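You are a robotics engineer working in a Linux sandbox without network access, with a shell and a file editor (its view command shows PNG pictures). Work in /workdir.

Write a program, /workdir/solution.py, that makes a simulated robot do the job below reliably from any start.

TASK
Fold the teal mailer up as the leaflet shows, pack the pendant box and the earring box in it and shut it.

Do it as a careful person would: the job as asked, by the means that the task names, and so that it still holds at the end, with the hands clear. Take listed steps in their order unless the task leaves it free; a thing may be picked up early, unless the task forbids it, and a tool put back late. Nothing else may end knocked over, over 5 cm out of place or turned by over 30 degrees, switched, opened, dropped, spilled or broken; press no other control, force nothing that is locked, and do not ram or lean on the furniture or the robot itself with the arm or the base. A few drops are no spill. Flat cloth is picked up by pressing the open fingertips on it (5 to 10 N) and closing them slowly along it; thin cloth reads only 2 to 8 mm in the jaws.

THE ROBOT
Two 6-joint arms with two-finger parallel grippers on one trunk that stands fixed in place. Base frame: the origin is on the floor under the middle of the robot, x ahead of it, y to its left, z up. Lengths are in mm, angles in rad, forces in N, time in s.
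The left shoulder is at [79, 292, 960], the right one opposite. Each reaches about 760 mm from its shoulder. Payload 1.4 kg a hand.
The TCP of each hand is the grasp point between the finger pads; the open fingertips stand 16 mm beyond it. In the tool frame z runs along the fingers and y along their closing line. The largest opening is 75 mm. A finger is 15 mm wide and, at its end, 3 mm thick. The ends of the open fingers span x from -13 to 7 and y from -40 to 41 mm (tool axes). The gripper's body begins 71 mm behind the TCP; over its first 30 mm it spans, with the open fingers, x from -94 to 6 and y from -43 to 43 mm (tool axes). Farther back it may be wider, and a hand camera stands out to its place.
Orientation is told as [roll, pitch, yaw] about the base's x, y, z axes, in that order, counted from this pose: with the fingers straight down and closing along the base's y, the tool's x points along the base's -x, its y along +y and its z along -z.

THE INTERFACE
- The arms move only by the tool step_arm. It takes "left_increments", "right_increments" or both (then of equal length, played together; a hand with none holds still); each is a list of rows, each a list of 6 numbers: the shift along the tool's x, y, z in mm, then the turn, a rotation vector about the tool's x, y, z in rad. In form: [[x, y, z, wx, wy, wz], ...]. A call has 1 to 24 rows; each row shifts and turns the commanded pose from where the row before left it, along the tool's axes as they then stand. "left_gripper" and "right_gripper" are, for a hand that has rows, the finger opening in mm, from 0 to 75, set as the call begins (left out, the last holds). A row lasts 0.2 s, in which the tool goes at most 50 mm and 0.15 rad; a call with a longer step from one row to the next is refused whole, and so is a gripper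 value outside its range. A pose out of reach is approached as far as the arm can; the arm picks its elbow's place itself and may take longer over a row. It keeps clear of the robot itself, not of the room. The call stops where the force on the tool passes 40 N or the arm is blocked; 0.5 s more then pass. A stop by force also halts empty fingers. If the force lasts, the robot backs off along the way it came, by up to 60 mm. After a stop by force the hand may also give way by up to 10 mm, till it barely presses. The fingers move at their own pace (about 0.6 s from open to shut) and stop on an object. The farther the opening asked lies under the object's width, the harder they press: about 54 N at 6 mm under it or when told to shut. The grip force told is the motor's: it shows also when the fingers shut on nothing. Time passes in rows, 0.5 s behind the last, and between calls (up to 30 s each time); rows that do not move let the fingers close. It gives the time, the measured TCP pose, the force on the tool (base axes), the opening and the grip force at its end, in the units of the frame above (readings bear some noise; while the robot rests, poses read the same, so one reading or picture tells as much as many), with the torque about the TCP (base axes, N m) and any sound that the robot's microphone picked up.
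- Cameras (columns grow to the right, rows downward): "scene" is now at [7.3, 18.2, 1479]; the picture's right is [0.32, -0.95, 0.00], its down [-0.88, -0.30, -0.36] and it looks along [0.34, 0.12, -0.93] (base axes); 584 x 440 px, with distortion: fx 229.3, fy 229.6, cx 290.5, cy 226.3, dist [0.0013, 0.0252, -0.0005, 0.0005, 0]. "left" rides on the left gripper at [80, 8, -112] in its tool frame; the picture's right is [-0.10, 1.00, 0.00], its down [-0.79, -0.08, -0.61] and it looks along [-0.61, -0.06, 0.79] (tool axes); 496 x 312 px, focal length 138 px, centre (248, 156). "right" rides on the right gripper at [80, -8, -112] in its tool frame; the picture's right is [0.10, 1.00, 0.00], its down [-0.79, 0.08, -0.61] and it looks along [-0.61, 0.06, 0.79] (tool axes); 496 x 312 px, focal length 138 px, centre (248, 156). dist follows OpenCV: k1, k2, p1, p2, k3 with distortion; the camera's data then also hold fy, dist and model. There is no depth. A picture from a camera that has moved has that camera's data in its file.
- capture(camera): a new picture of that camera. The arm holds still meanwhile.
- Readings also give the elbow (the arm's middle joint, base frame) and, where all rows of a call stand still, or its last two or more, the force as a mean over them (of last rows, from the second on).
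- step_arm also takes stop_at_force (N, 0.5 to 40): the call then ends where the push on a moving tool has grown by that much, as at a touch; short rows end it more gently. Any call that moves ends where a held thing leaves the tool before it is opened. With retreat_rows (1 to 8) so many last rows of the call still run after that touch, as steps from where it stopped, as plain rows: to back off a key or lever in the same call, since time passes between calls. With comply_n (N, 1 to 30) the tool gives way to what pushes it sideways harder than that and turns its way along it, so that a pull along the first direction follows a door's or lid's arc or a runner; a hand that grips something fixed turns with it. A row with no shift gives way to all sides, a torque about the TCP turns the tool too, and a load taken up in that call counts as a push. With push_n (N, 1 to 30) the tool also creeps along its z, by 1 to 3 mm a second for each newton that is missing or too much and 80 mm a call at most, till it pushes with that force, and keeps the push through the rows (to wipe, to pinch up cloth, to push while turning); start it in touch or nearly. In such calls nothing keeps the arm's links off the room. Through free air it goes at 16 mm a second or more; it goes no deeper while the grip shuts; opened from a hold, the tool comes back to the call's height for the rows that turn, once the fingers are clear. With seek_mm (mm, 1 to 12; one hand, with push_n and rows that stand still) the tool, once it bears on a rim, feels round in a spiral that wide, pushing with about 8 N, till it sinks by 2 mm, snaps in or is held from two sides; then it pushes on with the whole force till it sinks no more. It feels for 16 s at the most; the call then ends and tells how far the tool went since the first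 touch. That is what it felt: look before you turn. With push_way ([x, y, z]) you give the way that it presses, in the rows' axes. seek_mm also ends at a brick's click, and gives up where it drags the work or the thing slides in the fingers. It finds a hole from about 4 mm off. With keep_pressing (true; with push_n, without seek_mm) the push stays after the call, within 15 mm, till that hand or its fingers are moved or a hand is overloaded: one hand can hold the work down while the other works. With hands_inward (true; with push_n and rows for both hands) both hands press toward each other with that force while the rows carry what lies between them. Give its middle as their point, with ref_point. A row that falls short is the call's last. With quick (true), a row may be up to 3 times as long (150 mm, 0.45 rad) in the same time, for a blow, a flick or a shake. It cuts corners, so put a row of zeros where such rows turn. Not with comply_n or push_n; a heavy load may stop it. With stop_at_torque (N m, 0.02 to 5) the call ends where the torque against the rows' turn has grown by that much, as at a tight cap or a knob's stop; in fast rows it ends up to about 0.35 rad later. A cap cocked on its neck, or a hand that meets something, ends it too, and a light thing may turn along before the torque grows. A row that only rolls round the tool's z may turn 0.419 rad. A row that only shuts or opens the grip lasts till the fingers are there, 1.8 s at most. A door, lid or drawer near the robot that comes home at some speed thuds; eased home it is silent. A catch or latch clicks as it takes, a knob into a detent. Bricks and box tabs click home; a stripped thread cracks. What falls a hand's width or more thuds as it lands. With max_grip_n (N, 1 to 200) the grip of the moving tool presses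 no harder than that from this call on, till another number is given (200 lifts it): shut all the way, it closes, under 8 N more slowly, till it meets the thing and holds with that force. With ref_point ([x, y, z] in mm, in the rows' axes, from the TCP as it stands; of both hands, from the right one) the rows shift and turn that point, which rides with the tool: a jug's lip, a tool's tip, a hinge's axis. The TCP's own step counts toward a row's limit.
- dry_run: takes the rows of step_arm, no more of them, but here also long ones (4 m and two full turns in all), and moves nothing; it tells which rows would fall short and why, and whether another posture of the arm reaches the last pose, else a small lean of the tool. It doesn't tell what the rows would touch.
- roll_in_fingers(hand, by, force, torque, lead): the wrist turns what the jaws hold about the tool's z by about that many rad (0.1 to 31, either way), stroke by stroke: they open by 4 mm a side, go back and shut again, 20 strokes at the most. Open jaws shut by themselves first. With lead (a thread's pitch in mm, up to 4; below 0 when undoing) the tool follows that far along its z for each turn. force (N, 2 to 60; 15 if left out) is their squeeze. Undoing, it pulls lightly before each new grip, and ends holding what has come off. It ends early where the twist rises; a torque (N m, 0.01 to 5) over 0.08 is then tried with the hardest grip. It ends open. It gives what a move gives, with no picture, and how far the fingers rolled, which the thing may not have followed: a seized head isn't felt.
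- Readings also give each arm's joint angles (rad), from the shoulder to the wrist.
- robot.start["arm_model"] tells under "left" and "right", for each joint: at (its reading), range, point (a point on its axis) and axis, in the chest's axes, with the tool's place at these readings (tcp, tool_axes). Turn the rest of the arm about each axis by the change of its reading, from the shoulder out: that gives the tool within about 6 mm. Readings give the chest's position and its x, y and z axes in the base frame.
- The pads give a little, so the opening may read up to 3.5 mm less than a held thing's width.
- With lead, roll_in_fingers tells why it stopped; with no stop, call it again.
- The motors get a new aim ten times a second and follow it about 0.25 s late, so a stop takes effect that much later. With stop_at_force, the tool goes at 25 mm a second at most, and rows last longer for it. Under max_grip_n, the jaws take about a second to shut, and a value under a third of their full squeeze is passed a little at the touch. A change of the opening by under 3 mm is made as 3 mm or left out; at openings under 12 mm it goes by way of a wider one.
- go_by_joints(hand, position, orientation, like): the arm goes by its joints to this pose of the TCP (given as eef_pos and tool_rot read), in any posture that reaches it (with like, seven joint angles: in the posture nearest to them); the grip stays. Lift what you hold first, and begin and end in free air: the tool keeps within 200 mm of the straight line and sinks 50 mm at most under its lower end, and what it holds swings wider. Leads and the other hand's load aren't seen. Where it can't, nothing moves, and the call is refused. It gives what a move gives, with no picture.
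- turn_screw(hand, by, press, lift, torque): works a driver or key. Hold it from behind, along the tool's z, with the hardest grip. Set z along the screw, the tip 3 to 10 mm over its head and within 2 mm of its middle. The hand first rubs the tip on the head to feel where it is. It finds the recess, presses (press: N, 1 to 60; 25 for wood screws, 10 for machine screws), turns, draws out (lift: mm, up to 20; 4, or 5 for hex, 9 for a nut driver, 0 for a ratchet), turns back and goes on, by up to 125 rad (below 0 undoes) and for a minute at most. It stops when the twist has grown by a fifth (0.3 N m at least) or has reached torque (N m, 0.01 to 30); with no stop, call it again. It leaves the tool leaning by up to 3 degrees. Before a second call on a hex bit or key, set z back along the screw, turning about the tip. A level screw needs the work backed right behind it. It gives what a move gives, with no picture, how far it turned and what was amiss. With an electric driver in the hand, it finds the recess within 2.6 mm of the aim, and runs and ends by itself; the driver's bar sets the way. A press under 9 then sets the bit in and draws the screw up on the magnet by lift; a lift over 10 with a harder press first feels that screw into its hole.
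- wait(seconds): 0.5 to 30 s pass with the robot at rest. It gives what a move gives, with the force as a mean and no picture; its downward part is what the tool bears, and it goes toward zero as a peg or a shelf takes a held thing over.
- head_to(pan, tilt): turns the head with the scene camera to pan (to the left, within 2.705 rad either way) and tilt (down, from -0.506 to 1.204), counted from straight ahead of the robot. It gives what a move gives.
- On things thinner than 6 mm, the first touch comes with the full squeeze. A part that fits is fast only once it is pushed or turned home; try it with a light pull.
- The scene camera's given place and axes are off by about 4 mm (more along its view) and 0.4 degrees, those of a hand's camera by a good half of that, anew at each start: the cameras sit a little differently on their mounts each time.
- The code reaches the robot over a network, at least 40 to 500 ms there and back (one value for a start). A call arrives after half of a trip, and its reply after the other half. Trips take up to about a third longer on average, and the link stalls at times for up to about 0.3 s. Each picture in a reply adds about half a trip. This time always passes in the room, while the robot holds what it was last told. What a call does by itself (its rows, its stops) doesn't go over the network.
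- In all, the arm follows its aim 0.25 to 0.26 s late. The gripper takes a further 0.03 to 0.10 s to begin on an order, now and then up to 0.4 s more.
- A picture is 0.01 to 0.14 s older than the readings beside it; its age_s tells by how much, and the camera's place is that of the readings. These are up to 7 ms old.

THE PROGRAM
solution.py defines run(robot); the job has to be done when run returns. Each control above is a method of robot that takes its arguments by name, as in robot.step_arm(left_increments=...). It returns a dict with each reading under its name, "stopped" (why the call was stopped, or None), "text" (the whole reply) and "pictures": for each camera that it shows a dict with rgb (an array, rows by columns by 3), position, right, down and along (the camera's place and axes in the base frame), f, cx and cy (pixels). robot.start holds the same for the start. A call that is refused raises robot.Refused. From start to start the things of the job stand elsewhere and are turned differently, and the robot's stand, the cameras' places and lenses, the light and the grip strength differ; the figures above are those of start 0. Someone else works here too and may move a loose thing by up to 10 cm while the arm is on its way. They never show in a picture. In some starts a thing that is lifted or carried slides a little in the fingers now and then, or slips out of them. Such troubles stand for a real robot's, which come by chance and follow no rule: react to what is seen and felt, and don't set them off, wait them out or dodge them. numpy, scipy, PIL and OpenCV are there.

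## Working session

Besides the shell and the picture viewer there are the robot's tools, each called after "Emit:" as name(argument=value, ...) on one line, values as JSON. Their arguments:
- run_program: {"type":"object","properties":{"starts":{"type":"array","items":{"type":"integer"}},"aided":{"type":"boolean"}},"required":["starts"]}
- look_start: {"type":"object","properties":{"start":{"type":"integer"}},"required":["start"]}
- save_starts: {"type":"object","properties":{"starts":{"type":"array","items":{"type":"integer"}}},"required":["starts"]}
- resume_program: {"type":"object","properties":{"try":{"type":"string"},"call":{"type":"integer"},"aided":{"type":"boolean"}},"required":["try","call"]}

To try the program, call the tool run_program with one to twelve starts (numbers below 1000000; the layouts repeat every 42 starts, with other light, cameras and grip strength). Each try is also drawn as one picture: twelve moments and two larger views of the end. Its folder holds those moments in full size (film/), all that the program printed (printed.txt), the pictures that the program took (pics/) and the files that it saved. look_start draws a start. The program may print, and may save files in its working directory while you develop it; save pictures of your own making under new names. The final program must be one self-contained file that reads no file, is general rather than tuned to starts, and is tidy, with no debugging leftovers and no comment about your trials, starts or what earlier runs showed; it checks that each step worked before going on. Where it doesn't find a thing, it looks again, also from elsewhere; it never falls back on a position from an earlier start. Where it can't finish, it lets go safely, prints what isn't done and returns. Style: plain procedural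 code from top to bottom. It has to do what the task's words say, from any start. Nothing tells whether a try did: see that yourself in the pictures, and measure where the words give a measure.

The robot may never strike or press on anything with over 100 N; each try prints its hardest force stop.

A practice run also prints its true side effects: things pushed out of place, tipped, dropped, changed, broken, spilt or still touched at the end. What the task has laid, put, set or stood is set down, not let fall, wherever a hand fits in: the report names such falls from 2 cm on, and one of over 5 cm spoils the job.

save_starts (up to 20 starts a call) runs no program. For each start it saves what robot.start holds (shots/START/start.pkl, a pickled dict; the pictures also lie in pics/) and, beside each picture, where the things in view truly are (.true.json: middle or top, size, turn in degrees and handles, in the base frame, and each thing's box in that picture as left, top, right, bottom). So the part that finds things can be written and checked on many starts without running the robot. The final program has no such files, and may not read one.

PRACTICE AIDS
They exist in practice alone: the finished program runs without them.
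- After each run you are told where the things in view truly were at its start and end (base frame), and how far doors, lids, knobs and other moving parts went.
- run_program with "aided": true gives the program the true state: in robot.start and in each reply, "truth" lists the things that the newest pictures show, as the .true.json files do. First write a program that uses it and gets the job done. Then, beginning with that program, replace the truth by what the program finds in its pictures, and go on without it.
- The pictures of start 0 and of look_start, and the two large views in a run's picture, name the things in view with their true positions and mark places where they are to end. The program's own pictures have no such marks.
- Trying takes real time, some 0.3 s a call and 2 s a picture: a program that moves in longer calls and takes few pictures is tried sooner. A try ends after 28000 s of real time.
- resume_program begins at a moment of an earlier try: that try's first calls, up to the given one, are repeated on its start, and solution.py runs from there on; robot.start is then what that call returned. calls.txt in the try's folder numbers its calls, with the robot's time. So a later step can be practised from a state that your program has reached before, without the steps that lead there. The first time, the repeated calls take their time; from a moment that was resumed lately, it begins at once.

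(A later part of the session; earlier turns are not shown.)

```bash
cd /workdir && cat kin.py model.py
```

```text
import re

import numpy as np
import cv2
from scipy.spatial.transform import Rotation

HANDS = ('left', 'right')
TABLE = 740.0
S = {}


# ---------------------------------------------------------------- geometry

def turn(axis, degrees):
    """Rotation about a coordinate axis as 4x4; degrees may be an array."""
    a = np.radians(np.asarray(degrees, float))
    i, j = (axis + 1) % 3, (axis + 2) % 3
    T = np.zeros(a.shape + (4, 4)) + np.eye(4)
    T[..., i, i] = T[..., j, j] = np.cos(a)
    T[..., j, i] = np.sin(a)
    T[..., i, j] = -np.sin(a)
    return T


def shift(x, y=0.0, z=0.0):
    x, y, z = np.broadcast_arrays(x, y, z)
    T = np.zeros(x.shape + (4, 4)) + np.eye(4)
    T[..., 0, 3], T[..., 1, 3], T[..., 2, 3] = x, y, z
    return T


def pose(R, p):
    R, p = np.asarray(R, float), np.asarray(p, float)
    T = np.zeros(np.broadcast_shapes(R.shape[:-2], p.shape[:-1]) + (4, 4)) + np.eye(4)
    T[..., :3, :3] = R[..., :3, :3]
    T[..., :3, 3] = p
    return T


def inv(T):
    R = np.swapaxes(T[..., :3, :3], -1, -2)
    return pose(R, -(R @ T[..., :3, 3:])[..., 0])


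def apply(T, points):
    points = np.asarray(points, float)
    if points.ndim == 1:
        return T[..., :3, :3] @ points + T[..., :3, 3]
    return points @ np.swapaxes(T[..., :3, :3], -1, -2) + T[..., None, :3, 3]


def twist(v):
    """Pose from a shift (mm) and a rotation vector (rad)."""
    return pose(cv2.Rodrigues(np.array(v[3:6], float))[0], v[:3])


def untwist(T):
    return np.r_[T[:3, 3], Rotation.from_matrix(T[:3, :3]).as_rotvec()]


def unit(v):
    v = np.asarray(v, float)
    return v / (np.linalg.norm(v, axis=-1, keepdims=True) + 1e-12)


# ---------------------------------------------------------------- arms

DOWN = np.diag([-1.0, 1, -1, 1])
SIDE = {'left': 1, 'right': -1}
LOW = np.array([-148, -88, 2, -88, -88, -118.0])
HIGH = np.array([148, 118, 175, 88, 88, 118.0])
TOOL = shift(44, 0, 166.3)


def links(hand, q):
    """Frames of the six links for joint angles in degrees; the last one is the TCP."""
    T = shift(60, 300 * SIDE[hand], 960) @ turn(2, q[..., 0])
    frames = [T]
    for k, offset, axis in ((1, (20, 0, 0), 1), (2, (0, 0, 264), 1), (3, (-60, 0, 245), 1), (4, (0, 0, 74), 0)):
        T = T @ shift(*offset) @ turn(axis, q[..., k])
        frames.append(T)
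    return np.stack(frames + [T @ turn(2, q[..., 5]) @ TOOL], -3)


def forward(hand, q):
    return links(hand, q)[..., 5, :, :]


def inverse(hand, T):
    """Joint angles for TCP poses; a pose out of reach gives a stretched elbow beyond its limit."""
    wrist = (T @ inv(TOOL))[..., :3, 3] - [60, 300 * SIDE[hand], 960]
    q0 = np.arctan2(wrist[..., 1], wrist[..., 0])
    R = turn(2, -np.degrees(q0)) @ T
    pitch = np.arctan2(R[..., 0, 2], R[..., 2, 2]) % (2 * np.pi)
    r = np.hypot(wrist[..., 0], wrist[..., 1]) - 20 - 74 * np.sin(pitch)
    z = wrist[..., 2] - 74 * np.cos(pitch)
    fore = np.hypot(60, 245)
    bend = np.arccos(np.clip((r * r + z * z - 264 ** 2 - fore ** 2) / (2 * 264 * fore), -1, 1))
    q1 = np.arctan2(r, z) - np.arctan2(fore * np.sin(bend), 264 + fore * np.cos(bend))
    q2 = np.where(bend > 0.1, bend + np.arctan2(60, 245), -1.0)
    q4 = -np.arcsin(np.clip(R[..., 1, 2], -1, 1))
    return np.degrees(np.stack([q0, q1, q2, pitch - q1 - q2, q4, np.arctan2(R[..., 1, 0], R[..., 1, 1])], -1))


def jacobian(hand, q, point):
    """Motion and turn, per rad of each joint, of a point that rides with the hand: (..., 6, 6)."""
    F = links(hand, q)
    axes = np.stack([F[..., k, :3, a] for k, a in enumerate((2, 1, 1, 1, 0, 2))], -2)
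    return np.concatenate([np.cross(axes, point[..., None, :] - F[..., :3, 3][..., [0, 1, 2, 3, 4, 4], :]), axes], -1)


def reading(reply, hand):
    R = Rotation.from_euler('xyz', reply[hand + '_tool_rot']).as_matrix()
    return pose(R, reply[hand + '_eef_pos']) @ DOWN
from kin import *


# ---------------------------------------------------------------- the mailer
# Mailer frame: origin on the table under the middle of the base, x to the right, y toward the lid.

def blank():
    """Each panel: parent, a point of its crease, its outward direction and its outline, all as it lies flat."""
    def both(half):
        return half + [(-x, y) for x, y in half[::-1]]

    panels = {
        'base': (None, (0, 0), 0, both([(93.3, -51.5), (93.3, 51.5)])),
        'front wall': ('base', (0, -51.5), -90, both([(90, -114), (90, -51.5)])),
        'back wall': ('base', (0, 51.5), 90, both([(90, 51.5), (90, 114.4)])),
        'lid': ('back wall', (0, 114.4), 90, both([(82, 114.4), (82, 214)])),
        'tuck flap': ('lid', (0, 214), 90, both([(77, 214), (77, 252), (72, 265), (59, 270)]))}
    ear = [(90, 54), (137, 54), (137, 97.5), (112, 112), (90, 112)]
    for side, s in (('left ', -1), ('right ', 1)):
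        for name, parent, point, outline in (
                ('front ear', 'front wall', (90, -83), [(x, -y) for x, y in ear[::-1]]),
                ('back ear', 'back wall', (90, 83), ear),
                ('outer wall', 'base', (93.3, 0), [(93.3, -52), (156.3, -52), (156.3, 52), (93.3, 52)]),
                ('wall top', side + 'outer wall', (156.3, 0), [(156.3, -48.5), (163.3, -48.5), (163.3, 48.5), (156.3, 48.5)]),
                ('inner wall', side + 'wall top', (163.3, 0), [(163.3, -48.5), (224, -45.5), (224, 45.5), (163.3, 48.5)]),
                ('lid wing', 'lid', (82, 165), [(82, 115.5), (100, 122), (120, 138), (136, 159), (136, 186), (82, 205)])):
            panels[side + name] = (parent, (s * point[0], point[1]), 90 - 90 * s, [(s * x, y) for x, y in outline[::s]])
    return panels


BLANK = blank()
NAMES = list(BLANK)
INDEX = {name: i for i, name in enumerate(NAMES)}
PARENT = [INDEX.get(BLANK[name][0], -1) for name in NAMES]
FLAT = np.array([shift(*BLANK[name][1]) @ turn(2, BLANK[name][2]) for name in NAMES])
OUTLINE = [apply(inv(FLAT[i]), [(x, y, 0) for x, y in BLANK[name][3]])[:, :2] for i, name in enumerate(NAMES)]
CARD = 1.5


def borders(outline):
    """The lines round a convex outline as (nx, ny, c), positive outside, padded to eight."""
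    d = unit(np.roll(outline, -1, 0) - outline)
    n = np.c_[d[:, 1], -d[:, 0]]
    return np.resize(np.c_[n, -(n * outline).sum(1)], (8, 3))


BORDER = np.array([borders(outline) for outline in OUTLINE])

# The estimate S['x']: the mailer's place, its creases, how it is raised off the table,
# and for each arm the joints' offsets, a shift and the camera's seat.
SLOT = {name: i for i, name in enumerate(['x', 'y', 'yaw'] + NAMES[1:] + ['lift', 'tilt', 'roll'])}
ARM = {'left': 22, 'right': 37}


def angle(name):
    return S['x'][SLOT[name]]


def shape(changes=None):
    """The mailer as estimated, with some figures changed; lists of figures give a run of shapes."""
    values = np.broadcast_arrays(0, *(changes or {}).values())
    x = S['x'][:22] + np.zeros(values[0].shape + (1,))
    for name, value in zip(changes or {}, values[1:]):
        x[..., SLOT[name]] = value
    return x


def mailer(x=None):
    x = S['x'] if x is None else x
    return shift(x[..., 0], x[..., 1], TABLE) @ turn(2, x[..., 2])


def panels(x):
    """Frames of all panels: x outward from the crease, y along it, z the way it folds."""
    x = np.asarray(x)
    lift, tilt, roll = np.moveaxis(x[..., 19:22], -1, 0)
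    frames = [mailer(x) @ shift(0, 51.5, CARD + lift) @ turn(0, -tilt) @ turn(1, roll) @ shift(0, -51.5)]
    for i in range(1, len(NAMES)):
        frames.append(frames[PARENT[i]] @ inv(FLAT[PARENT[i]]) @ FLAT[i] @ turn(1, -x[..., 2 + i]))
    return np.stack(frames, -3)


def panel(name, x=None):
    return panels(shape() if x is None else x)[..., INDEX[name], :, :]


def inland(points):
    """How far points lie inside the table's front edge."""
    return points[..., :2] @ S['edge'][:2] - S['edge'][2]


RIM = [np.vstack([np.linspace(a, b, int(np.linalg.norm(b - a) / 18) + 1, endpoint=False) for a, b in zip(outline, np.roll(outline, -1, 0))])
       for outline in OUTLINE]


def box_distance(points, frame, half):
    d = np.abs(apply(inv(frame), points.reshape(-1, 3))) - half
    return (np.linalg.norm(np.maximum(d, 0), axis=1) + np.minimum(d.max(1), 0)).reshape(points.shape[:-1])


def plate_distance(points):
    return np.hypot(np.maximum(points[..., 0] - 172, 0), np.maximum(np.abs(points[..., 2] - 865) - 42, 0))


def card_room(shapes):
    """Free room round the mailer in each of these shapes; its base has to stay on the table."""
    frames = panels(shapes)
    points = np.concatenate([apply(frames[..., i, :, :], np.c_[rim, 0 * rim[:, 0]]) for i, rim in enumerate(RIM)], -2)
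    free = np.minimum(plate_distance(points).min(-1), inland(points[..., :len(RIM[0]), :]).min(-1))
    for frame, half in S['things'].values():
        free = np.minimum(free, box_distance(points, frame, half).min(-1))
    return free


def card_distance(frames, points):
    """Distance of points (..., K, n, 3) from each panel of the K shapes: (..., K, panel, n)."""
    local = apply(inv(frames).astype(np.float32), points[..., None, :, :]).astype(np.float32)
    outside = (local[..., :2] @ np.swapaxes(BORDER[..., :2], 1, 2).astype(np.float32) + BORDER[:, None, :, 2].astype(np.float32)).max(-1)
    return np.hypot(np.maximum(outside, 0), local[..., 2]) - CARD


# ---------------------------------------------------------------- shapes of the robot
# Hand poses below are those of the fingertips' end, with the tool's axes.

TIP = 16.0
ARM_BALLS = np.array([
    [1, 0, 0, 264, 50], [2, 0, 0, 60, 40], [2, -18, 0, 118, 36], [2, -40, 0, 182, 38], [2, -60, 0, 245, 42],
    [2, -60, 16, 250, 42], [2, -60, -16, 250, 42], [3, 0, 0, 74, 34], [3, -38, 0, 74, 40], [3, 20, 0, 74, 40],
    [3, -35, 0, 35, 38], [4, 0, 0, 0, 34], [4, 0, 0, 35, 32]])


def hand_balls(opening):
    """Balls (x, y, z, radius) that fill the hand."""
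    balls = []
    for h, width, count in ((1.5, 12, 3), (7, 17, 3), (13, 22, 3), (20, 28, 3), (28, 34, 3), (38, 41, 3), (50, 50, 3), (62, 60, 3), (74, 80, 4)):
        r = 1.25 + 0.115 * h
        for x in np.linspace(6 - r, 6 - width + r, count):
            balls += [(x, s * (opening / 2 + r), -h, r) for s in (-1, 1)]
    balls += [(x, y, -98, 15) for x in (-8, -32, -56, -80) for y in (-29, 0, 29)]
    return np.array(balls + [(-44, 0, -130, 32), (10, 0, -135, 12), (45, 0, -138, 12), (92, 0, -132, 24)])


def calibrated(hand, q):
    """True link frames for joint readings q."""
    c = S['x'][ARM[hand]:]
    return shift(*c[6:9]) @ links(hand, q + c[:6])


def tip_pose(hand, q):
    return calibrated(hand, q)[..., 5, :, :] @ shift(0, 0, TIP)


def joints_for(hand, T):
    c = S['x'][ARM[hand]:]
    return inverse(hand, shift(*-c[6:9]) @ T @ shift(0, 0, -TIP)) - c[:6]


def body(hand, q, opening, frames=calibrated):
    """Centres (..., n, 3) and radii of the balls of arm and hand, and how far each lies behind the fingertips."""
    F = frames(hand, q)
    G = F[..., ARM_BALLS[:, 0], :, :]
    arm = (G[..., :3, :3] @ ARM_BALLS[:, 1:4, None])[..., 0] + G[..., :3, 3]
    balls = hand_balls(opening)
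    centres = np.concatenate([arm, apply(F[..., 5, :, :] @ shift(0, 0, TIP), balls[:, :3])], -2)
    return centres, np.r_[ARM_BALLS[:, 4], balls[:, 3]], np.r_[np.full(len(ARM_BALLS), 200), -balls[:, 2]]


def room(hand, q, opening, shapes=None, touching=False):
    """Least free room (mm) along joint paths (..., K, 6); the fingertips may be nearer to things when touching."""
    centres, radii, behind = body(hand, q, opening)
    slack = np.maximum(0, 16 - 0.3 * behind) * touching - radii
    free = centres[..., 2] - TABLE + slack
    frames = panels(np.atleast_2d(shape() if shapes is None else shapes))
    free = np.minimum(free, card_distance(frames, centres).min(-2) + slack)
    for frame, half in S['things'].values():
        free = np.minimum(free, box_distance(centres, frame, half) + slack)
    free = np.minimum(free, np.where(np.arange(len(radii)) > 3, plate_distance(centres) - radii - 12, 99))
    limits = 2.5 * np.minimum(q - LOW, HIGH - q).min(-1)
    return np.minimum(free.min(-1), limits).min(-1)


def arm_gap(hand, q, other_q):
    """Free room between the two arms, less a margin for the robot's own guard."""
    a, ra, ha = body(hand, q, S['opening'][hand], links)
    b, rb, _ = body(other(hand), other_q, S['opening'][other(hand)], links)
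    keep = (ha > 70) | (np.arange(len(ha)) % 5 == 0)
    a, b = a[..., keep, :], b[..., keep, :]
    d = (a * a).sum(-1)[..., :, None] + (b * b).sum(-1)[..., None, :] - 2 * a @ np.swapaxes(b, -1, -2)
    return (np.sqrt(np.maximum(d, 0)) - ra[keep, None] - rb[keep]).min((-1, -2)) - 25


def other(hand):
    return 'left' if hand == 'right' else 'right'
```

```bash
cd /workdir && cat motion.py dev.py x1.py
```

```text
from model import *


# ---------------------------------------------------------------- moving

STIFFNESS = np.array([400, 400, 400, 10, 10, 10.0])
RANDOM = np.random.default_rng(0)


class Trouble(Exception):
    """A step that could not be done."""


def note(reply):
    S['reply'] = reply
    S['q'] = {hand: inverse(hand, reading(reply, hand)) for hand in HANDS}
    return reply


def where(hand):
    return tip_pose(hand, S['q'][hand])


def sag(hand, q, load):
    """How far the soft joints have to be aimed past q for the hand to exert a load: force (N) and torque (N mm)."""
    J = jacobian(hand, q, apply(forward(hand, q), S['bear'][hand] + [0, 0, TIP]))
    return np.degrees(J @ load / 1000 / STIFFNESS)


def drive(paths, speed=40, rest=0, grip=None, **options):
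    """Play joint paths, one for each hand in paths, at so many mm a row."""
    paths = {hand: np.vstack([S['aim'][hand], path]) for hand, path in paths.items()}
    count = max(len(path) for path in paths.values())
    paths = {hand: path[np.minimum(np.arange(count), len(path) - 1)] for hand, path in paths.items()}
    fine = np.linspace(0, count - 1, 12 * (count - 1) + 1)
    need = np.zeros(len(fine) - 1)

    def at(path, t):
        return np.stack([np.interp(t, np.arange(count), path[:, j]) for j in range(6)], 1)

    for hand, path in paths.items():
        q = at(path, fine)
        T = forward(hand, q)
        step = inv(T[:-1]) @ T[1:]
        spin = Rotation.from_matrix(step[:, :3, :3]).magnitude()
        need = np.max([need, np.linalg.norm(step[:, :3, 3], axis=1) / speed, spin / min(0.14, speed / 90),
                       np.abs(np.diff(q, axis=0)).max(1) / 10], 0)
    clock = np.r_[0, np.cumsum(need + 1e-6)]
    t = np.interp(np.linspace(0, clock[-1], int(clock[-1]) + 2), clock, fine)
    t = np.r_[t, [count - 1] * rest]
    aims = {hand: at(path, t) for hand, path in paths.items()}
    for hand in paths if grip is not None else ():
        options[hand + '_gripper'] = S['opening'][hand] = float(grip)
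    for first in range(0, len(t) - 1, 24):
        for hand, q in aims.items():
            T = forward(hand, q[first:first + 25])
            options[hand + '_increments'] = [untwist(step).tolist() for step in inv(T[:-1]) @ T[1:]]
            S['aim'][hand] = q[first:first + 25][-1]
        reply = note(S['robot'].step_arm(**options))
        short = re.search(r'as far as the arm can: row (\d+)', reply['text'])
        if reply['stopped'] or short:
            for hand, q in aims.items():
                S['aim'][hand] = S['q'][hand] if reply['stopped'] else q[first + int(short[1]) - 1]
                S['goal'][hand] = where(hand), np.zeros(6)
                S['lost'].add(hand)
            debug('stopped:', reply['stopped'], [l for l in reply['text'].split('\n') if 'reach' in l])
            raise Trouble('a hand met something' if reply['stopped'] else 'a pose was out of reach')


def recall(hand):
    """After a stop, tell a hand in free air anew where it is."""
    if hand in S['lost']:
        T = forward(hand, S['q'][hand])
        S['aim'][hand], S['goal'][hand] = S['q'][hand], (where(hand), np.zeros(6))
        note(S['robot'].go_by_joints(hand=hand, position=T[:3, 3].tolist(),
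                                     orientation=Rotation.from_matrix((T @ DOWN)[:3, :3]).as_euler('xyz').tolist()))
        S['lost'].remove(hand)


def between(A, B, count):
    spin = untwist(inv(A) @ B)[3:]
    return np.array([pose(A @ twist([0, 0, 0, *spin * t]), A[:3, 3] + t * (B - A)[:3, 3]) for t in np.linspace(0, 1, count + 1)[1:]])


def aim_along(hand, poses, forces=None):
    """Joint aims that take the fingertips straight through these poses, pressing with these forces."""
    poses = np.reshape(poses, (-1, 4, 4))
    loads = np.zeros((len(poses), 6))
    if forces is not None:
        loads[:, :np.shape(forces)[-1]] = forces
    last, last_force = S['goal'][hand]
    path = []
    for T, force in zip(poses, loads):
        for k, P in enumerate(between(last, T, 4)):
            q = joints_for(hand, P)
            path.append(np.clip(q + sag(hand, q, last_force + (force - last_force) * (k + 1) / 4), LOW + 1, HIGH - 1))
        last, last_force = T, force
    S['goal'][hand] = last, last_force


def move(hand, poses, forces=None, **options):
    drive({hand: aim_along(hand, poses, forces)}, **options)


def settle(hand, goal, within=1.0, tries=3, **options):
    """Go to a pose in free air and take out what the joints' friction leaves."""
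    aim = goal
    for _ in range(tries + 1):
        move(hand, aim, speed=20, **options)
        miss = (goal - where(hand))[:3, 3]
        if np.linalg.norm(miss) < within:
            break
        aim = shift(*np.clip(0.8 * miss, -6, 6)) @ aim


def route(hand, goal, opening):
    """A joint path to goal that keeps clear of everything: two trees are grown from its ends till they meet."""
    ends = np.array([joints_for(hand, S['goal'][hand][0]), goal])
    tips = tip_pose(hand, ends)

    def free(q):
        return np.minimum(room(hand, q[:, None], opening), arm_gap(hand, q, S['q'][other(hand)]))

    def line(a, b):
        return np.linspace(a, b, int(np.abs(b - a).max() / 1.5) + 3)[1:]

    def reach(a, b):
        """The part of the straight way from a to b that is clear, and whether that is all of it."""
        path = line(a, b)
        for first in range(0, len(path), 12):
            q = path[first:first + 12]
            gone = np.linalg.norm(tip_pose(hand, q)[:, None, :3, 3] - tips[:, :3, 3], axis=2)
            clear = free(q) > np.minimum((start_room - 2 + 0.15 * gone).min(1), 18)
            if not clear.all():
                return path[:max(first + clear.argmin() - 1, 0)], False
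        return path, True

    def branch(tree, node):
        return branch(tree, tree[node][1]) + [tree[node][0]] if node else [tree[0][0]]

    start_room = free(ends)
    if start_room[1] < -8:
        raise Trouble('no room for the %s hand at its goal' % hand)
    trees = [[(q, 0)] for q in ends]
    for attempt in range(1200):
        side = attempt % 2
        tree, far = trees[side], trees[1 - side]
        node = RANDOM.integers(len(tree))
        if attempt < 2:
            target = tree[0][0]
        elif RANDOM.random() < 0.7:
            T = tip_pose(hand, tree[node][0])
            target = joints_for(hand, shift(*RANDOM.normal([0, 0, 50], 45)) @ T @ shift(0, 0, -RANDOM.uniform(0, 80)))
        else:
            target = tree[node][0] + RANDOM.normal(0, 25, 6)
        grown = reach(tree[node][0], np.clip(target, LOW, HIGH))[0]
        if len(grown):
            tree.append((grown[-1], node))
            nearest = np.argmin([np.abs(q - grown[-1]).max() for q, _ in far])
            if reach(grown[-1], far[nearest][0])[1]:
                way = branch(tree, len(tree) - 1) + branch(far, nearest)[::-1]
                way = way[::-1] if side else way
                break
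    else:
        raise Trouble('no free way for the %s hand' % hand)
    path = np.vstack([way[0]] + [line(a, b) for a, b in zip(way, way[1:])])
    for _ in range(40 * (attempt > 1)):
        i, j = sorted(RANDOM.integers(len(path), size=2))
        if j > i + 4 and reach(path[i], path[j])[1]:
            path = np.vstack([path[:i + 1], line(path[i], path[j]), path[j + 1:]])
    return path


def travel(hand, goal, opening=None):
    opening = S['opening'][hand] if opening is None else opening
    recall(hand)
    path = route(hand, joints_for(hand, goal), opening)
    S['goal'][hand] = goal, np.zeros(6)
    drive({hand: path}, speed=45, grip=opening)


def stance(yaw, toward=0.0, lean=0.0):
    """A hand pointing down, its back toward yaw, its wrist leaning by lean toward that direction."""
    return turn(2, toward) @ turn(1, lean) @ turn(2, np.subtract(yaw, toward)) @ DOWN


def stances(count, lean=60):
    return stance(RANDOM.uniform(-180, 180, count), RANDOM.uniform(-180, 180, count), lean * np.sqrt(RANDOM.uniform(0, 1, count)))


def rate(hand, paths, opening, shapes=None, cost=0.0, keep=700, beside=None, touching=1.0):
    """The better ones of the candidate paths (N, K, 4, 4): their numbers, joint paths and marks, best first.
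    beside holds the other arm's joints meanwhile."""
    q = joints_for(hand, paths)
    inside = np.minimum(q - LOW, HIGH - q).min((1, 2))
    cost = cost + np.maximum(np.abs(np.diff(q, axis=1)).max((1, 2), initial=0) - 60, 0)
    low = np.minimum(apply(paths, [[-87, -35, -98], [-87, 35, -98], [92, 0, -132]])[..., 2].min((1, 2)) - TABLE - 25, 0)
    good = np.argsort(cost - np.minimum(2.5 * inside, 14) - low, kind='stable')[:keep]
    parts = np.array_split(good, len(good) // 40 + 1)
    free = np.concatenate([room(hand, q[part], opening, shapes, touching) for part in parts])
    mark = np.minimum(free, 14) + 0.03 * np.minimum(inside[good], 25) - cost[good] + 2 * np.minimum(free - 5, 0)
    if beside is not None:
        gap = np.concatenate([arm_gap(hand, q[part], beside).min(-1) for part in parts])
        mark += 0.2 * np.minimum(gap - 35, 0) + 2 * np.minimum(gap - 12, 0)
    order = np.argsort(-mark)
    return good[order], q[good[order]], mark[order]


def search(low, high, judge, count=1500, rounds=6):
    """The best figures between low and high, and their mark: the better ones of each round are varied in the next."""
    figures = RANDOM.uniform(low, high, (count, len(low)))
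    for k in range(rounds):
        numbers, marks = judge(figures)
        best = figures[numbers[:12]]
        spread = 0.09 * 0.75 ** k * np.subtract(high, low) * (RANDOM.random((132, len(low))) < 0.6)
        figures = np.clip(np.vstack([best, np.tile(best, (11, 1)) + RANDOM.normal(0, 1, spread.shape) * spread]), low, high)
    return best[0], marks[0]
from ops import *
import sys, pickle, os, time
np.set_printoptions(precision=1, suppress=True, linewidth=200)
CAL = {15: {'left': ([-0.72, 0.49, -0.15, -6.33, -1.51, 1.38], [-14.91, 2.55, -0.59]), 'right': ([-0.46, 1.88, -1.9, 8.06, -1.18, 5.46], [15.06, -8.56, -3.76])}}
def debug(*a): print('%6.1f' % S['reply']['clock'], *a, *[l for l in S['reply']['text'].split('\n') if 'click' in l or 'sound' in l.lower() or 'thud' in l])
def described(T):
    T = inv(mailer()) @ T; u = -T[:3, 2]; lean = np.degrees(np.arccos(np.clip(u[2], -1, 1))); to = np.degrees(np.arctan2(u[1], u[0]))
    R = turn(2, to) @ turn(1, -lean) @ turn(2, -to) @ T
    return '(%.1f %.1f %.1f|y%.0f l%.0f>%.0f)' % (*T[:3, 3], np.degrees(np.arctan2(-R[1, 0], -R[0, 0])), lean, to)
def short(n): return ''.join(w[0] for w in n.split())
def take_truth(truth, tag='', use=True):
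    T = {t['name']: t for t in truth}
    m = T.get('teal mailer'); a = {n: T['teal mailer ' + n]['now'] for n in NAMES if 'teal mailer ' + n in T}
    debug('TRUTH', tag, m and (m['centre'], m['yaw'], m['tilt']), ' '.join('%s %.1f' % (short(n), v) for n, v in a.items() if abs(v) > .4), '?' + ','.join(short(n) for n in NAMES[1:] if n not in a))
    if not use or os.environ.get('FAKE') and tag: return
    for n, v in a.items(): S['x'][2 + INDEX[n]] = v
    if m:
        S['x'][:3] = *m['centre'][:2], m['yaw']
        F = panels(shape()); num = den = 0
        for n in a:
            if a[n] == a[n] and abs(F[INDEX[n], 2, 2] - 1) < .01:
                p = (apply(F[INDEX[n]], [*(OUTLINE[INDEX[n]].min(0) + OUTLINE[INDEX[n]].max(0)) / 2, 0]) - F[0, :3, 3])[:2]; t = np.array(T['teal mailer ' + n]['centre'][:2]) - F[0, :2, 3]
                num += p[0] * t[1] - p[1] * t[0]; den += p @ p
        if den > 3e4: S['x'][2] += np.clip(np.degrees(num / den), -.5, .5)
    for n, key in (('order board', 'board'), ('mailer leaflet', 'leaflet'), ('pendant box', 'pendant'), ('earring box', 'earring')):
        if n in T: S['things'][key] = shift(*T[n]['centre']) @ turn(2, T[n]['yaw']), np.array(T[n]['size']) / 2
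    if 'mailer leaflet' in T:
        t = T['mailer leaflet']
        S['things']['leaflet'] = shift(*t['centre']) @ turn(2, t['yaw']) @ turn(0, 54) @ shift(0, 0, -58), np.array([210, 164, 60.])
    if 'order board' not in T and 'pendant box' in T and 'earring box' in T and 'board' not in S['things']:
        a, b = np.array(T['pendant box']['centre']), np.array(T['earring box']['centre'])
        S['things']['board'] = shift(*(a + b)[:2] / 2, 746) @ turn(2, np.degrees(np.arctan2(*(a - b)[1::-1]))), np.array([100, 60, 6.])
def snap(cam, tag):
    r = S['robot'].capture(camera=cam)
    S['log'].append(dict(tag=tag, cam=cam, pic=r['pictures'][cam], truth=r.get('truth'), q=dict(S['q']), aim=dict(S['aim']), x=S['x'].copy(), opening=dict(S['opening']), r={k: v for k, v in S['reply'].items() if k != 'pictures'}))
    return r['truth']
def peek(hand, name):
    t = snap(hand, 'peek')
    if not any(x['name'] == 'teal mailer ' + name for x in t): t = t + snap('scene', 'peek')
    take_truth(t, 'peek', False)
def look(*cams):
    if os.environ.get("FAKE"): return
    take_truth(sum([snap(c, 'look') for c in cams or ('scene',)], []), 'look')
def begin(robot, cal=15):
    if not os.environ.get('FAKE'): sys.stdout = open('out.txt', 'w', buffering=1)
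    S.update(robot=Counted(robot), calls=0, x=np.zeros(52), things={}, hold={}, lost=set(), grasp={}, rest={n: 0 for n in NAMES}, edge=np.array([.707, .707, 270 * .707]), bear={h: np.zeros(3) for h in HANDS}, log=[])
    for h in HANDS:
        dq, t = CAL[cal][h]
        S['x'][ARM[h]:ARM[h] + 9] = *(np.degrees(dq) / 100 * ([-1, 1, 1, 1, -1, -1] if h == 'left' else 1)), *(np.array(t) + [0, 0, 3.7])
    note(robot.start if 'left_eef_pos' in robot.start else robot.wait(seconds=.5))
    S['aim'] = dict(S['q']); S['goal'] = {h: (where(h), np.zeros(6)) for h in HANDS}
    S['opening'] = {h: float(round(S['reply'][h + '_width'])) for h in HANDS}
    take_truth(robot.start.get('truth') or [])
def checkpoint(name):
    "the state, to be embedded for resume_program"
    note(S['robot'].wait(seconds=.5))
    pickle.dump({k: v for k, v in S.items() if k not in ('robot', 'log', 'reply')}, open('state_%s.pkl' % name, 'wb'))
    debug('CHECKPOINT', name, 'call', S['calls'])
class Counted:
    def __init__(s, r): s.r = r
    def __getattr__(s, k):
        v = getattr(s.r, k)
        if k in ('start', 'Refused'): return v
        S['calls'] += 1
        return v
def resume(robot):
    import base64
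    if not os.environ.get('FAKE'): sys.stdout = open('out.txt', 'w', buffering=1)
    S.update(pickle.loads(base64.b64decode(STATE)), robot=Counted(robot), log=[]); S.setdefault('lost', set())
    if os.environ.get('FAKE'):
        robot.G = globals(); robot.T = {h: forward(h, S['aim'][h]) for h in HANDS}; robot.w = dict(S['opening']); note(robot.reply())
    else: note(robot.start)
def run(robot):
    try: job(robot)
    except Exception:
        import traceback; traceback.print_exc(file=sys.stdout)
    if not os.environ.get('FAKE'): pickle.dump(S['log'], open('log.pkl', 'wb'))
from dev import *
def job(robot):
    resume(robot)
    raise_walls()
    look('left', 'right', 'scene')
    checkpoint('b')
    pause(20)
    look('left', 'right', 'scene')
```

```bash
cd /workdir && cat ops.py
```

```text
from motion import *


# ---------------------------------------------------------------- working the card

FINGERTIP = np.array([(x, y, 0) for x in (-6, 6) for y in (-2.6, 2.6)])
SPRING = 0.042  # N mm for each degree of spring in a millimetre of crease
ELASTIC = 14.5  # degrees that a crease bends before it takes a set
SET = 0.71  # the share of a further bend that stays


def lead(R, direction):
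    """How far the fingertips stand out from their middle in this direction."""
    return (FINGERTIP @ np.swapaxes(R[..., :3, :3], -1, -2) * np.asarray(direction)[..., None, :]).sum(-1).max(-1)


def set_after(bent):
    """Where a crease comes to rest after it was held bent so far."""
    return SET * (bent - ELASTIC)


def spring(name, bent, rest):
    """Torque (N mm) of a crease that rested at one angle and is bent on to another."""
    outline = OUTLINE[INDEX[name]]
    return SPRING * np.ptp(outline[np.abs(outline[:, 0]) < 1, 1]) * ELASTIC * np.clip((bent - rest) / (rest / SET + ELASTIC - rest), -1, 1)


def sweep(name, first, last, count=7):
    return shape({name: np.linspace(first, last, count)})


def home(hand):
    return pose(stance(-35 * SIDE[hand]), [300, 320 * SIDE[hand], 970])


def let_go(hand):
    """Take a holding hand off the card."""
    hold = S['hold'].pop(hand, None)
    if hold is not None:
        move(hand, S['goal'][hand][0], speed=20)
        S['bear'][hand] = np.zeros(3)
    if hold == 'press':
        move(hand, shift(0, 0, 14) @ S['goal'][hand][0] @ shift(0, 0, -20), speed=25)
    elif hold == 'pinch':
        move(hand, S['goal'][hand][0], grip=30, max_grip_n=200)
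        move(hand, S['goal'][hand][0] @ shift(0, 0, -45), speed=25)


def park(hand):
    let_go(hand)
    if np.linalg.norm((S['goal'][hand][0] - home(hand))[:3, 3]) > 5:
        travel(hand, home(hand))


def clear_of(hand, q):
    """Send the other hand home if it is idle and stands in the way of these joint angles."""
    let_go(hand)
    if other(hand) not in S['hold'] and arm_gap(hand, q, S['q'][other(hand)]).min() < 30:
        park(other(hand))


def press(hand, spots, force, shapes=None, beside=None):
    """Pin a flat part of the blank with the shut fingers, somewhere within spots, clear of these shapes and of the other arm."""
    count = 800
    shapes = shape()[None] if shapes is None else shapes
    R = stances(count, 45)
    places = np.c_[RANDOM.uniform(*spots, (count, 2)), 2 * CARD + lead(R, [0, 0, -1])]
    contact = pose(R, apply(mailer(), places))
    cost = 8 * (1 + R[:, 2, 2]) + np.maximum(20 - inland(apply(mailer(shapes), places)).min(0), 0)
    above = shift(0, 0, 14) @ contact @ shift(0, 0, -20)
    paths = np.stack([above] + [pose(R, apply(mailer(x), places)) for x in shapes], 1)
    beside = None if beside is None else np.vstack([beside[:1], beside])
    numbers, q, marks = rate(hand, paths, 0, np.vstack([shape(), shapes]), cost, 200, beside)
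    if not len(numbers) or marks[0] < -15:
        raise Trouble('the %s hand cannot pin the card' % hand)
    contact = contact[numbers[0]]
    clear_of(hand, q[0])
    travel(hand, above[numbers[0]], 0)
    settle(hand, shift(0, 0, 6) @ contact, within=2.5, tries=1)
    move(hand, [contact, contact], [[0, 0, -3], [0, 0, -force]], speed=8)
    S['hold'][hand] = 'press'
    debug('press', hand, 'mark %.1f' % marks[0], described(contact), described(where(hand)), S['reply'][hand + '_force'])
    return q[0, 1:]


def toward(target, count=5, start=None):
    x = np.linspace(S['x'][:3] if start is None else start, target, count, axis=-2)
    return shape({'x': x[..., 0], 'y': x[..., 1], 'yaw': x[..., 2]})


def way_to(target, count=150):
    """A place to pass on the way to target (x, y, yaw), such that the card keeps off other things, and the room that leaves."""
    start = S['x'][:3]
    vias = start + RANDOM.uniform(0, 1, (count, 1)) * (target - start) + RANDOM.normal(0, [35, 35, 10], (count, 3))
    vias[0] = (start + target) / 2
    runs = np.concatenate([toward(vias), toward(target, start=vias)], 1)
    gone = np.cumsum(np.linalg.norm(np.diff(runs[..., :3], axis=1) * [1, 1, 3], axis=2), 1)
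    free = (card_room(runs[:, 1:]) - np.minimum(card_room(shape()) + 0.2 * gone, 25)).min(1)
    best = np.argmax(np.minimum(free, 0) - 0.05 * gone[:, -1])
    return vias[best], free[best]


def slide(target, weight=8):
    """Slide the flat blank to another place (x, y, yaw) under both hands."""
    via, free = way_to(target)
    debug('slide', via, free)
    run = np.vstack([toward(via, 3), toward(target, 3, via)[1:]])
    q = press('left', ((-75, 130), (-30, 200)), weight, run)
    press('right', ((20, -100), (80, -65)), weight, run, q)
    for place in (via, target, target, target):
        paths = {}
        for hand in HANDS:
            track = apply(mailer(toward(place)) @ inv(mailer()), where(hand)[:3, 3])
            track[:, 2] = S['goal'][hand][0][2, 3]
            pull = 0.4 * weight * unit(np.gradient(track, axis=0)) - [0, 0, weight]
            paths[hand] = aim_along(hand, pose(S['goal'][hand][0], track), pull)
        drive(paths, speed=12)
        S['x'][:3] = place
        look('left', 'right', 'scene')
        if np.linalg.norm((S['x'][:3] - target) * [1, 1, 3]) < 15:
            break
    for hand in HANDS:
        S['goal'][hand] = pose(S['goal'][hand][0], [*where(hand)[:2, 3], S['goal'][hand][0][2, 3]]), S['goal'][hand][1]
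        let_go(hand)


def plan_lever(hands, name):
    """The back wall is gripped in the notch behind an ear, the front wall beside its thumb notch."""
    F, first = panel(name, shape({name: 0})), angle(name)
    length, near, far, aside = (62.5, 26, 74, 0) if name == 'front wall' else (60.5, 104, 105, 7)
    span = length + 11.5

    def make(figures):
        side, along, way, pitch, late, to = figures.T
        along, way = np.sign(side) * along, np.sign(way)
        bent = np.radians(np.linspace(first, to, 7, axis=1))
        x, z = length * np.cos(bent) + CARD * np.sin(bent) + span - length, length * np.sin(bent) - CARD * np.cos(bent) - CARD
        roll = np.degrees(np.arctan2(z, x) - np.clip(z[:, :1] - 4, 0, 9) / span)
        pitch = pitch[:, None] + (late - pitch)[:, None] * np.linspace(0, 1, 7) ** 2
        pin = F @ shift(length - span, along[:, None], CARD + 6 * np.abs(np.sin(np.radians(pitch))))
        arc = pin @ turn(1, -roll) @ shift(np.hypot(x, z) / 2) @ turn(0, pitch) @ stance(90 * way)[:, None]
        outer = shift(0, -way * span / 2, 0)
        touch = arc[:, 0] @ outer @ turn(0, -4 * way) @ inv(outer)
        landing = shift(*((7 - 0.3 * aside) * F[:3, :1] + aside * np.sign(side) * F[:3, 1:2])) @ touch
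        return np.concatenate([np.stack([shift(0, 0, 25) @ landing, landing, touch], 1), arc], 1), outer[:, :3, 3], np.degrees(bent)

    def judge(figures):
        paths, outer, bent = make(figures)
        side, along, way, pitch, late, to = figures.T
        cost = 0.3 * np.abs(pitch) + 0.1 * np.abs(late) + 0.3 * (76 - to) + 0.05 * np.abs(along - np.clip(40, near, far))
        cost += np.maximum(14 - inland((paths[:, 1] @ shift(*outer.T))[:, :3, 3]), 0)
        numbers, _, marks = rate(hand, paths, span + 1, shape({name: bent[np.argmax(to), [0, 0, 0, *range(7)]]}), cost, 100)
        return numbers, marks

    plans = []
    for hand in hands:
        figures, mark = search((-1, near, -1, -6, -30, 42), (1, far, 1, 6, 30, 76), judge, 600, 4)
        paths, outer, bent = make(figures[None])
        plans.append((mark, hand, paths[0], outer[0], span, bent[0, -1]))
    return max(plans, key=lambda plan: plan[0])


def lever(hands, name, grip=10, weight=25):
    """Lift a flat wall with one hand: one fingertip pins the card down inside the crease,
    the other grips the wall's edge, and the hand rolls over the first."""
    mark, hand, path, outer, span, to = plan_lever(hands, name)
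    if mark < -10:
        raise Trouble('no hand can reach the ' + name)
    above, landing, touch, arc = *path[:3], path[3:]
    inward, flat = -panel(name, shape({name: 0}))[:3, 0], angle(name) < 6
    debug('lever', hand, name, to, 'mark %.1f' % mark, described(arc[0]), described(arc[-1]))
    clear_of(hand, joints_for(hand, path))
    travel(hand, above, span + 1)
    settle(hand, shift(0, 0, 7) @ landing, within=2, tries=1)
    S['bear'][hand] = outer
    forces = np.array([[0, 0, 0], [0, 0, -5], inward * 3 - [0, 0, 4]]) * flat
    move(hand, [landing, landing, shift(*(4 * inward)) @ touch], forces, speed=5)
    off = (where(hand) - touch)[:3, 3]
    debug('touch', off, described(where(hand)), S['reply'][hand + '_force'])
    arc = shift(*(off * [1, 1, 0] - 2 * inward)) @ arc
    S['bear'][hand] = -outer * (0.2 if flat else 1)
    move(hand, arc[0], [0, 0, -weight], speed=6)
    move(hand, arc[0], [0, 0, -weight], grip=span - 15, max_grip_n=grip)
    debug('gripped', S['reply'][hand + '_width'], S['reply'][hand + '_grasp_force'], described(where(hand)), S['reply'][hand + '_force'])
    peek(hand, name)
    S['bear'][hand] = -outer
    move(hand, arc[1:], [0, 0, -weight], speed=9)
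    debug('rolled', S['reply'][hand + '_width'], described(where(hand)), described(arc[-1]), S['reply'][hand + '_force'])
    peek(hand, name)
    pause(5)
    move(hand, arc[-1], [0, 0, -weight / 2], grip=span + 1, max_grip_n=200)
    S['bear'][hand] = np.zeros(3)
    here = shift(0, 0, 14) @ arc[-1]
    move(hand, [here, shift(0, 0, 10) @ here @ shift(0, 0, -30)], speed=12)
    S['x'][SLOT[name]] = set_after(to - 5)


def pause(seconds):
    while seconds >= 0.5:
        note(S['robot'].wait(seconds=min(seconds, 30)))
        seconds -= 30


def depth_in(name, points):
    """How far points of a panel's plane lie inside its outline."""
    return -(points[..., :2] @ BORDER[INDEX[name], :, :2].T + BORDER[INDEX[name], :, 2]).max(-1)


def plan_pinch(hands, shapes, across=(-75, 75), tilts=(-50, 50)):
    """The best way to take the front wall by its faces so that the hand can follow it through these shapes.
    On a low wall the fingers may begin steeper than the wall."""
    name = 'front wall'
    first = angle(name)

    def make(figures):
        depth, along, tilt, way, skew = figures.T
        held = shift(62.5 - depth * np.cos(np.radians(tilt)), along) @ turn(2, tilt) @ turn(1, -90) @ turn(2, 90 * np.sign(way))
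        frames = panel(name, shape({name: first + skew}))
        start = shift(*(apply(panel(name), [48, 0, 0]) - apply(frames, [48, 0, 0])).T) @ frames @ held
        approach = np.stack([start @ shift(0, 0, -52), start @ shift(0, 0, -36), start, frames @ held], 1)
        return approach, panel(name, shapes) @ held[:, None]

    def judge(figures):
        approach, arc = make(figures)
        depth, along, tilt, way, skew = figures.T
        cost = 0.2 * skew + 0.03 * np.abs(tilt - np.mean(tilts)) + np.maximum(12 - depth_in(name, apply(inv(panel(name, shapes[0])) @ arc[:, 0], [0, 0, -20]) * [0.5, 1, 0]), 0)
        cost += np.maximum(22 - np.abs(along + 18 * np.sin(np.radians(tilt))), 0)
        numbers, _, marks = rate(hand, arc, 3, shapes, cost, 144)
        some, _, marks = rate(hand, approach[numbers, :3], 32, None, 14 - marks, 60, touching=0.4)
        return numbers[some], marks

    plans = []
    for hand in hands:
        figures, mark = search((27, across[0], tilts[0], -1, 0), (32, across[1], tilts[1], 1, np.clip(60 - first, 0, 26)), judge, 600, 4)
        approach, arc = make(figures[None])
        plans.append((mark, hand, approach[0], arc[0], figures[-1]))
    return max(plans, key=lambda plan: plan[0])


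def pinch(hands, shapes, across=(-75, 75), tilts=(-50, 50)):
    name = 'front wall'
    mark, hand, approach, arc, skew = plan_pinch(hands, shapes, across, tilts)
    if mark < -15:
        raise Trouble('no hand can take the ' + name)
    debug('pinch', hand, 'mark %.1f skew %d' % (mark, skew), described(approach[2]))
    clear_of(hand, joints_for(hand, np.vstack([approach, arc])))
    travel(hand, approach[0], 32)
    settle(hand, approach[1], within=2, tries=1)
    settle(hand, approach[2], within=2, tries=1)
    move(hand, approach[3], grip=0, max_grip_n=200, speed=6, rest=1)
    debug('pinched', S['reply'][hand + '_width'], described(where(hand)), S['reply'][hand + '_force'])
    if S['reply'][hand + '_width'] < 1.3:
        raise Trouble('the pinch missed')
    S['opening'][hand] = 3
    S['x'][SLOT[name]] += skew
    S['hold'][hand] = 'pinch'
    S['grasp'][hand] = inv(panel(name)) @ approach[3]
    peek(hand, name)
    return hand


def held_at(hand, shapes):
    return panel('front wall', shapes) @ S['grasp'][hand]


def guide(hand, shapes, press=3, speed=14):
    """Take the mailer through these shapes by its pinched front wall."""
    shapes = np.atleast_2d(shapes)
    move(hand, held_at(hand, shapes), [0, 0, -press], speed=speed)
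    S['x'][:22] = shapes[-1]
    debug('led', described(where(hand)), described(S['goal'][hand][0]), S['reply'][hand + '_force'])


def spun(R, vectors):
    """Stances turned about the room's axes by rotation vectors in degrees."""
    turns = Rotation.from_rotvec(np.radians(vectors).reshape(-1, 3)).as_matrix().reshape(vectors.shape[:-1] + (3, 3))
    return pose(turns @ R[..., :3, :3], np.zeros(3))


def touching_paths(name, shapes, spots, R):
    """Paths that lead the shut fingers, in stances R (N, K), against spots (N, K) of a panel's outer face.
    Also gives how far the fingertips' middle stays off the panel."""
    frames = panel(name, shapes)
    local = inv(frames) @ pose(R, (frames @ shift(spots[..., 0], spots[..., 1]))[..., :3, 3])
    balls = hand_balls(0)[:42]
    c = apply(local, balls[:, :3])
    outside = -depth_in(name, c)
    depth = c[..., 2] + CARD + np.sqrt(np.maximum(balls[:, 3] ** 2 - np.maximum(outside, 0) ** 2, 0))
    back = np.where(outside < balls[:, 3], depth, 0).max(-1)
    return frames @ shift(0, 0, -back) @ local, back


def plan_push(hand, name, shapes, spots, drag=0.0):
    """The best way for the shut fingers to push a panel through these shapes, touching it within spots (low, high)."""
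    frames = panel(name, shapes)
    t = np.linspace(0, 1, len(shapes))[:, None]
    spin = np.degrees(Rotation.from_matrix(frames[1:, :3, :3] @ np.swapaxes(frames[:-1, :3, :3], 1, 2)).as_rotvec())
    spin = np.cumsum(np.vstack([np.zeros(3), spin]), 0)
    steps = [0, *range(len(shapes))]
    holder = other(hand)
    beside = joints_for(holder, held_at(holder, shapes[steps])) if S['hold'].get(holder) == 'pinch' else S['q'][holder] if holder in S['hold'] else None

    def make(figures):
        f = figures[:, None]
        R = spun(stance(f[..., 0], f[..., 1], f[..., 2]), f[..., 3:4] * spin + f[..., 4:7] * t + f[..., 7:10] * 4 * t * (1 - t))
        path, back = touching_paths(name, shapes, f[..., 10:12] - t * [drag, 0], R)
        return np.concatenate([shift(*(-14 * frames[0, :3, 2])) @ path[:, :1], path], 1), back

    def judge(figures):
        paths, back = make(figures)
        cost = 0.6 * np.maximum(back.max(1) - 8, 0) + 0.01 * np.abs(figures[:, 4:10]).sum(1) + 0.5 * np.maximum(15 - depth_in(name, figures[:, 10:12]), 0)
        numbers, _, marks = rate(hand, paths, 0, shapes[steps], cost, 144, beside)
        return numbers, marks

    figures, mark = search([-270, -270, 0, 0, *[-40] * 3, *[-20] * 3, *spots[0]], [180, 180, 88, 1, *[40] * 3, *[20] * 3, *spots[1]], judge, 3000, 8)
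    return mark, make(figures[None])[0][0]


def push(hand, name, shapes, spots, crease, force, drag=0.0):
    """Fold a crease through these shapes with the shut fingers on a panel, and let it come back to rest."""
    mark, path = plan_push(hand, name, shapes, spots, drag)
    debug('push', hand, name, 'mark %.1f' % mark, described(path[1]), described(path[len(path) // 2]), described(path[-1]))
    if mark < -15:
        raise Trouble('the %s hand cannot push the %s' % (hand, name))
    holder, normals, bent = other(hand), panel(name, shapes)[:, :3, 2], shapes[:, SLOT[crease]]
    rest = set_after(bent[-1])

    def follow(steps, shares):
        paths = {hand: aim_along(hand, path[1:][steps], force * normals[steps] * shares[:, None])}
        if S['hold'].get(holder) == 'pinch':
            paths[holder] = aim_along(holder, held_at(holder, shapes[steps]), -force * normals[steps] * shares[:, None] * [0.5, 0.5, 0] - [0, 0, 3])
        drive(paths, speed=12)
        S['x'][:22] = shapes[steps[-1]]

    travel(hand, path[0], 0)
    settle(hand, path[0], within=2.5, tries=1)
    for steps in np.array_split(np.arange(len(shapes)), 3):
        follow(steps, np.ones(len(steps)))
        debug('pushed', bent[steps[-1]], described(where(hand)), described(path[1:][steps[-1]]))
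        peek(hand, crease)
    pause(5)
    steps = np.arange(len(shapes) - 2, max(np.searchsorted(bent, rest - 4) - 2, -1), -1)
    follow(steps, np.maximum(bent[steps] - rest, 0) / (bent[-1] - rest))
    move(hand, shift(*(-6 * normals[steps[-1]])) @ path[1:][steps[-1]] @ shift(0, 0, -15), speed=20)
    S['x'][SLOT[crease]] = rest
    peek(hand, crease)


def back_shapes(most=137):
    bent = np.linspace(angle('back wall'), most, 8)
    return shape({'back wall': bent, 'lid': 3, 'front wall': np.interp(bent, [90, 130], [90, 50])})


def ear_shapes(name, most=135):
    return sweep(name, angle(name), most, 9)
```

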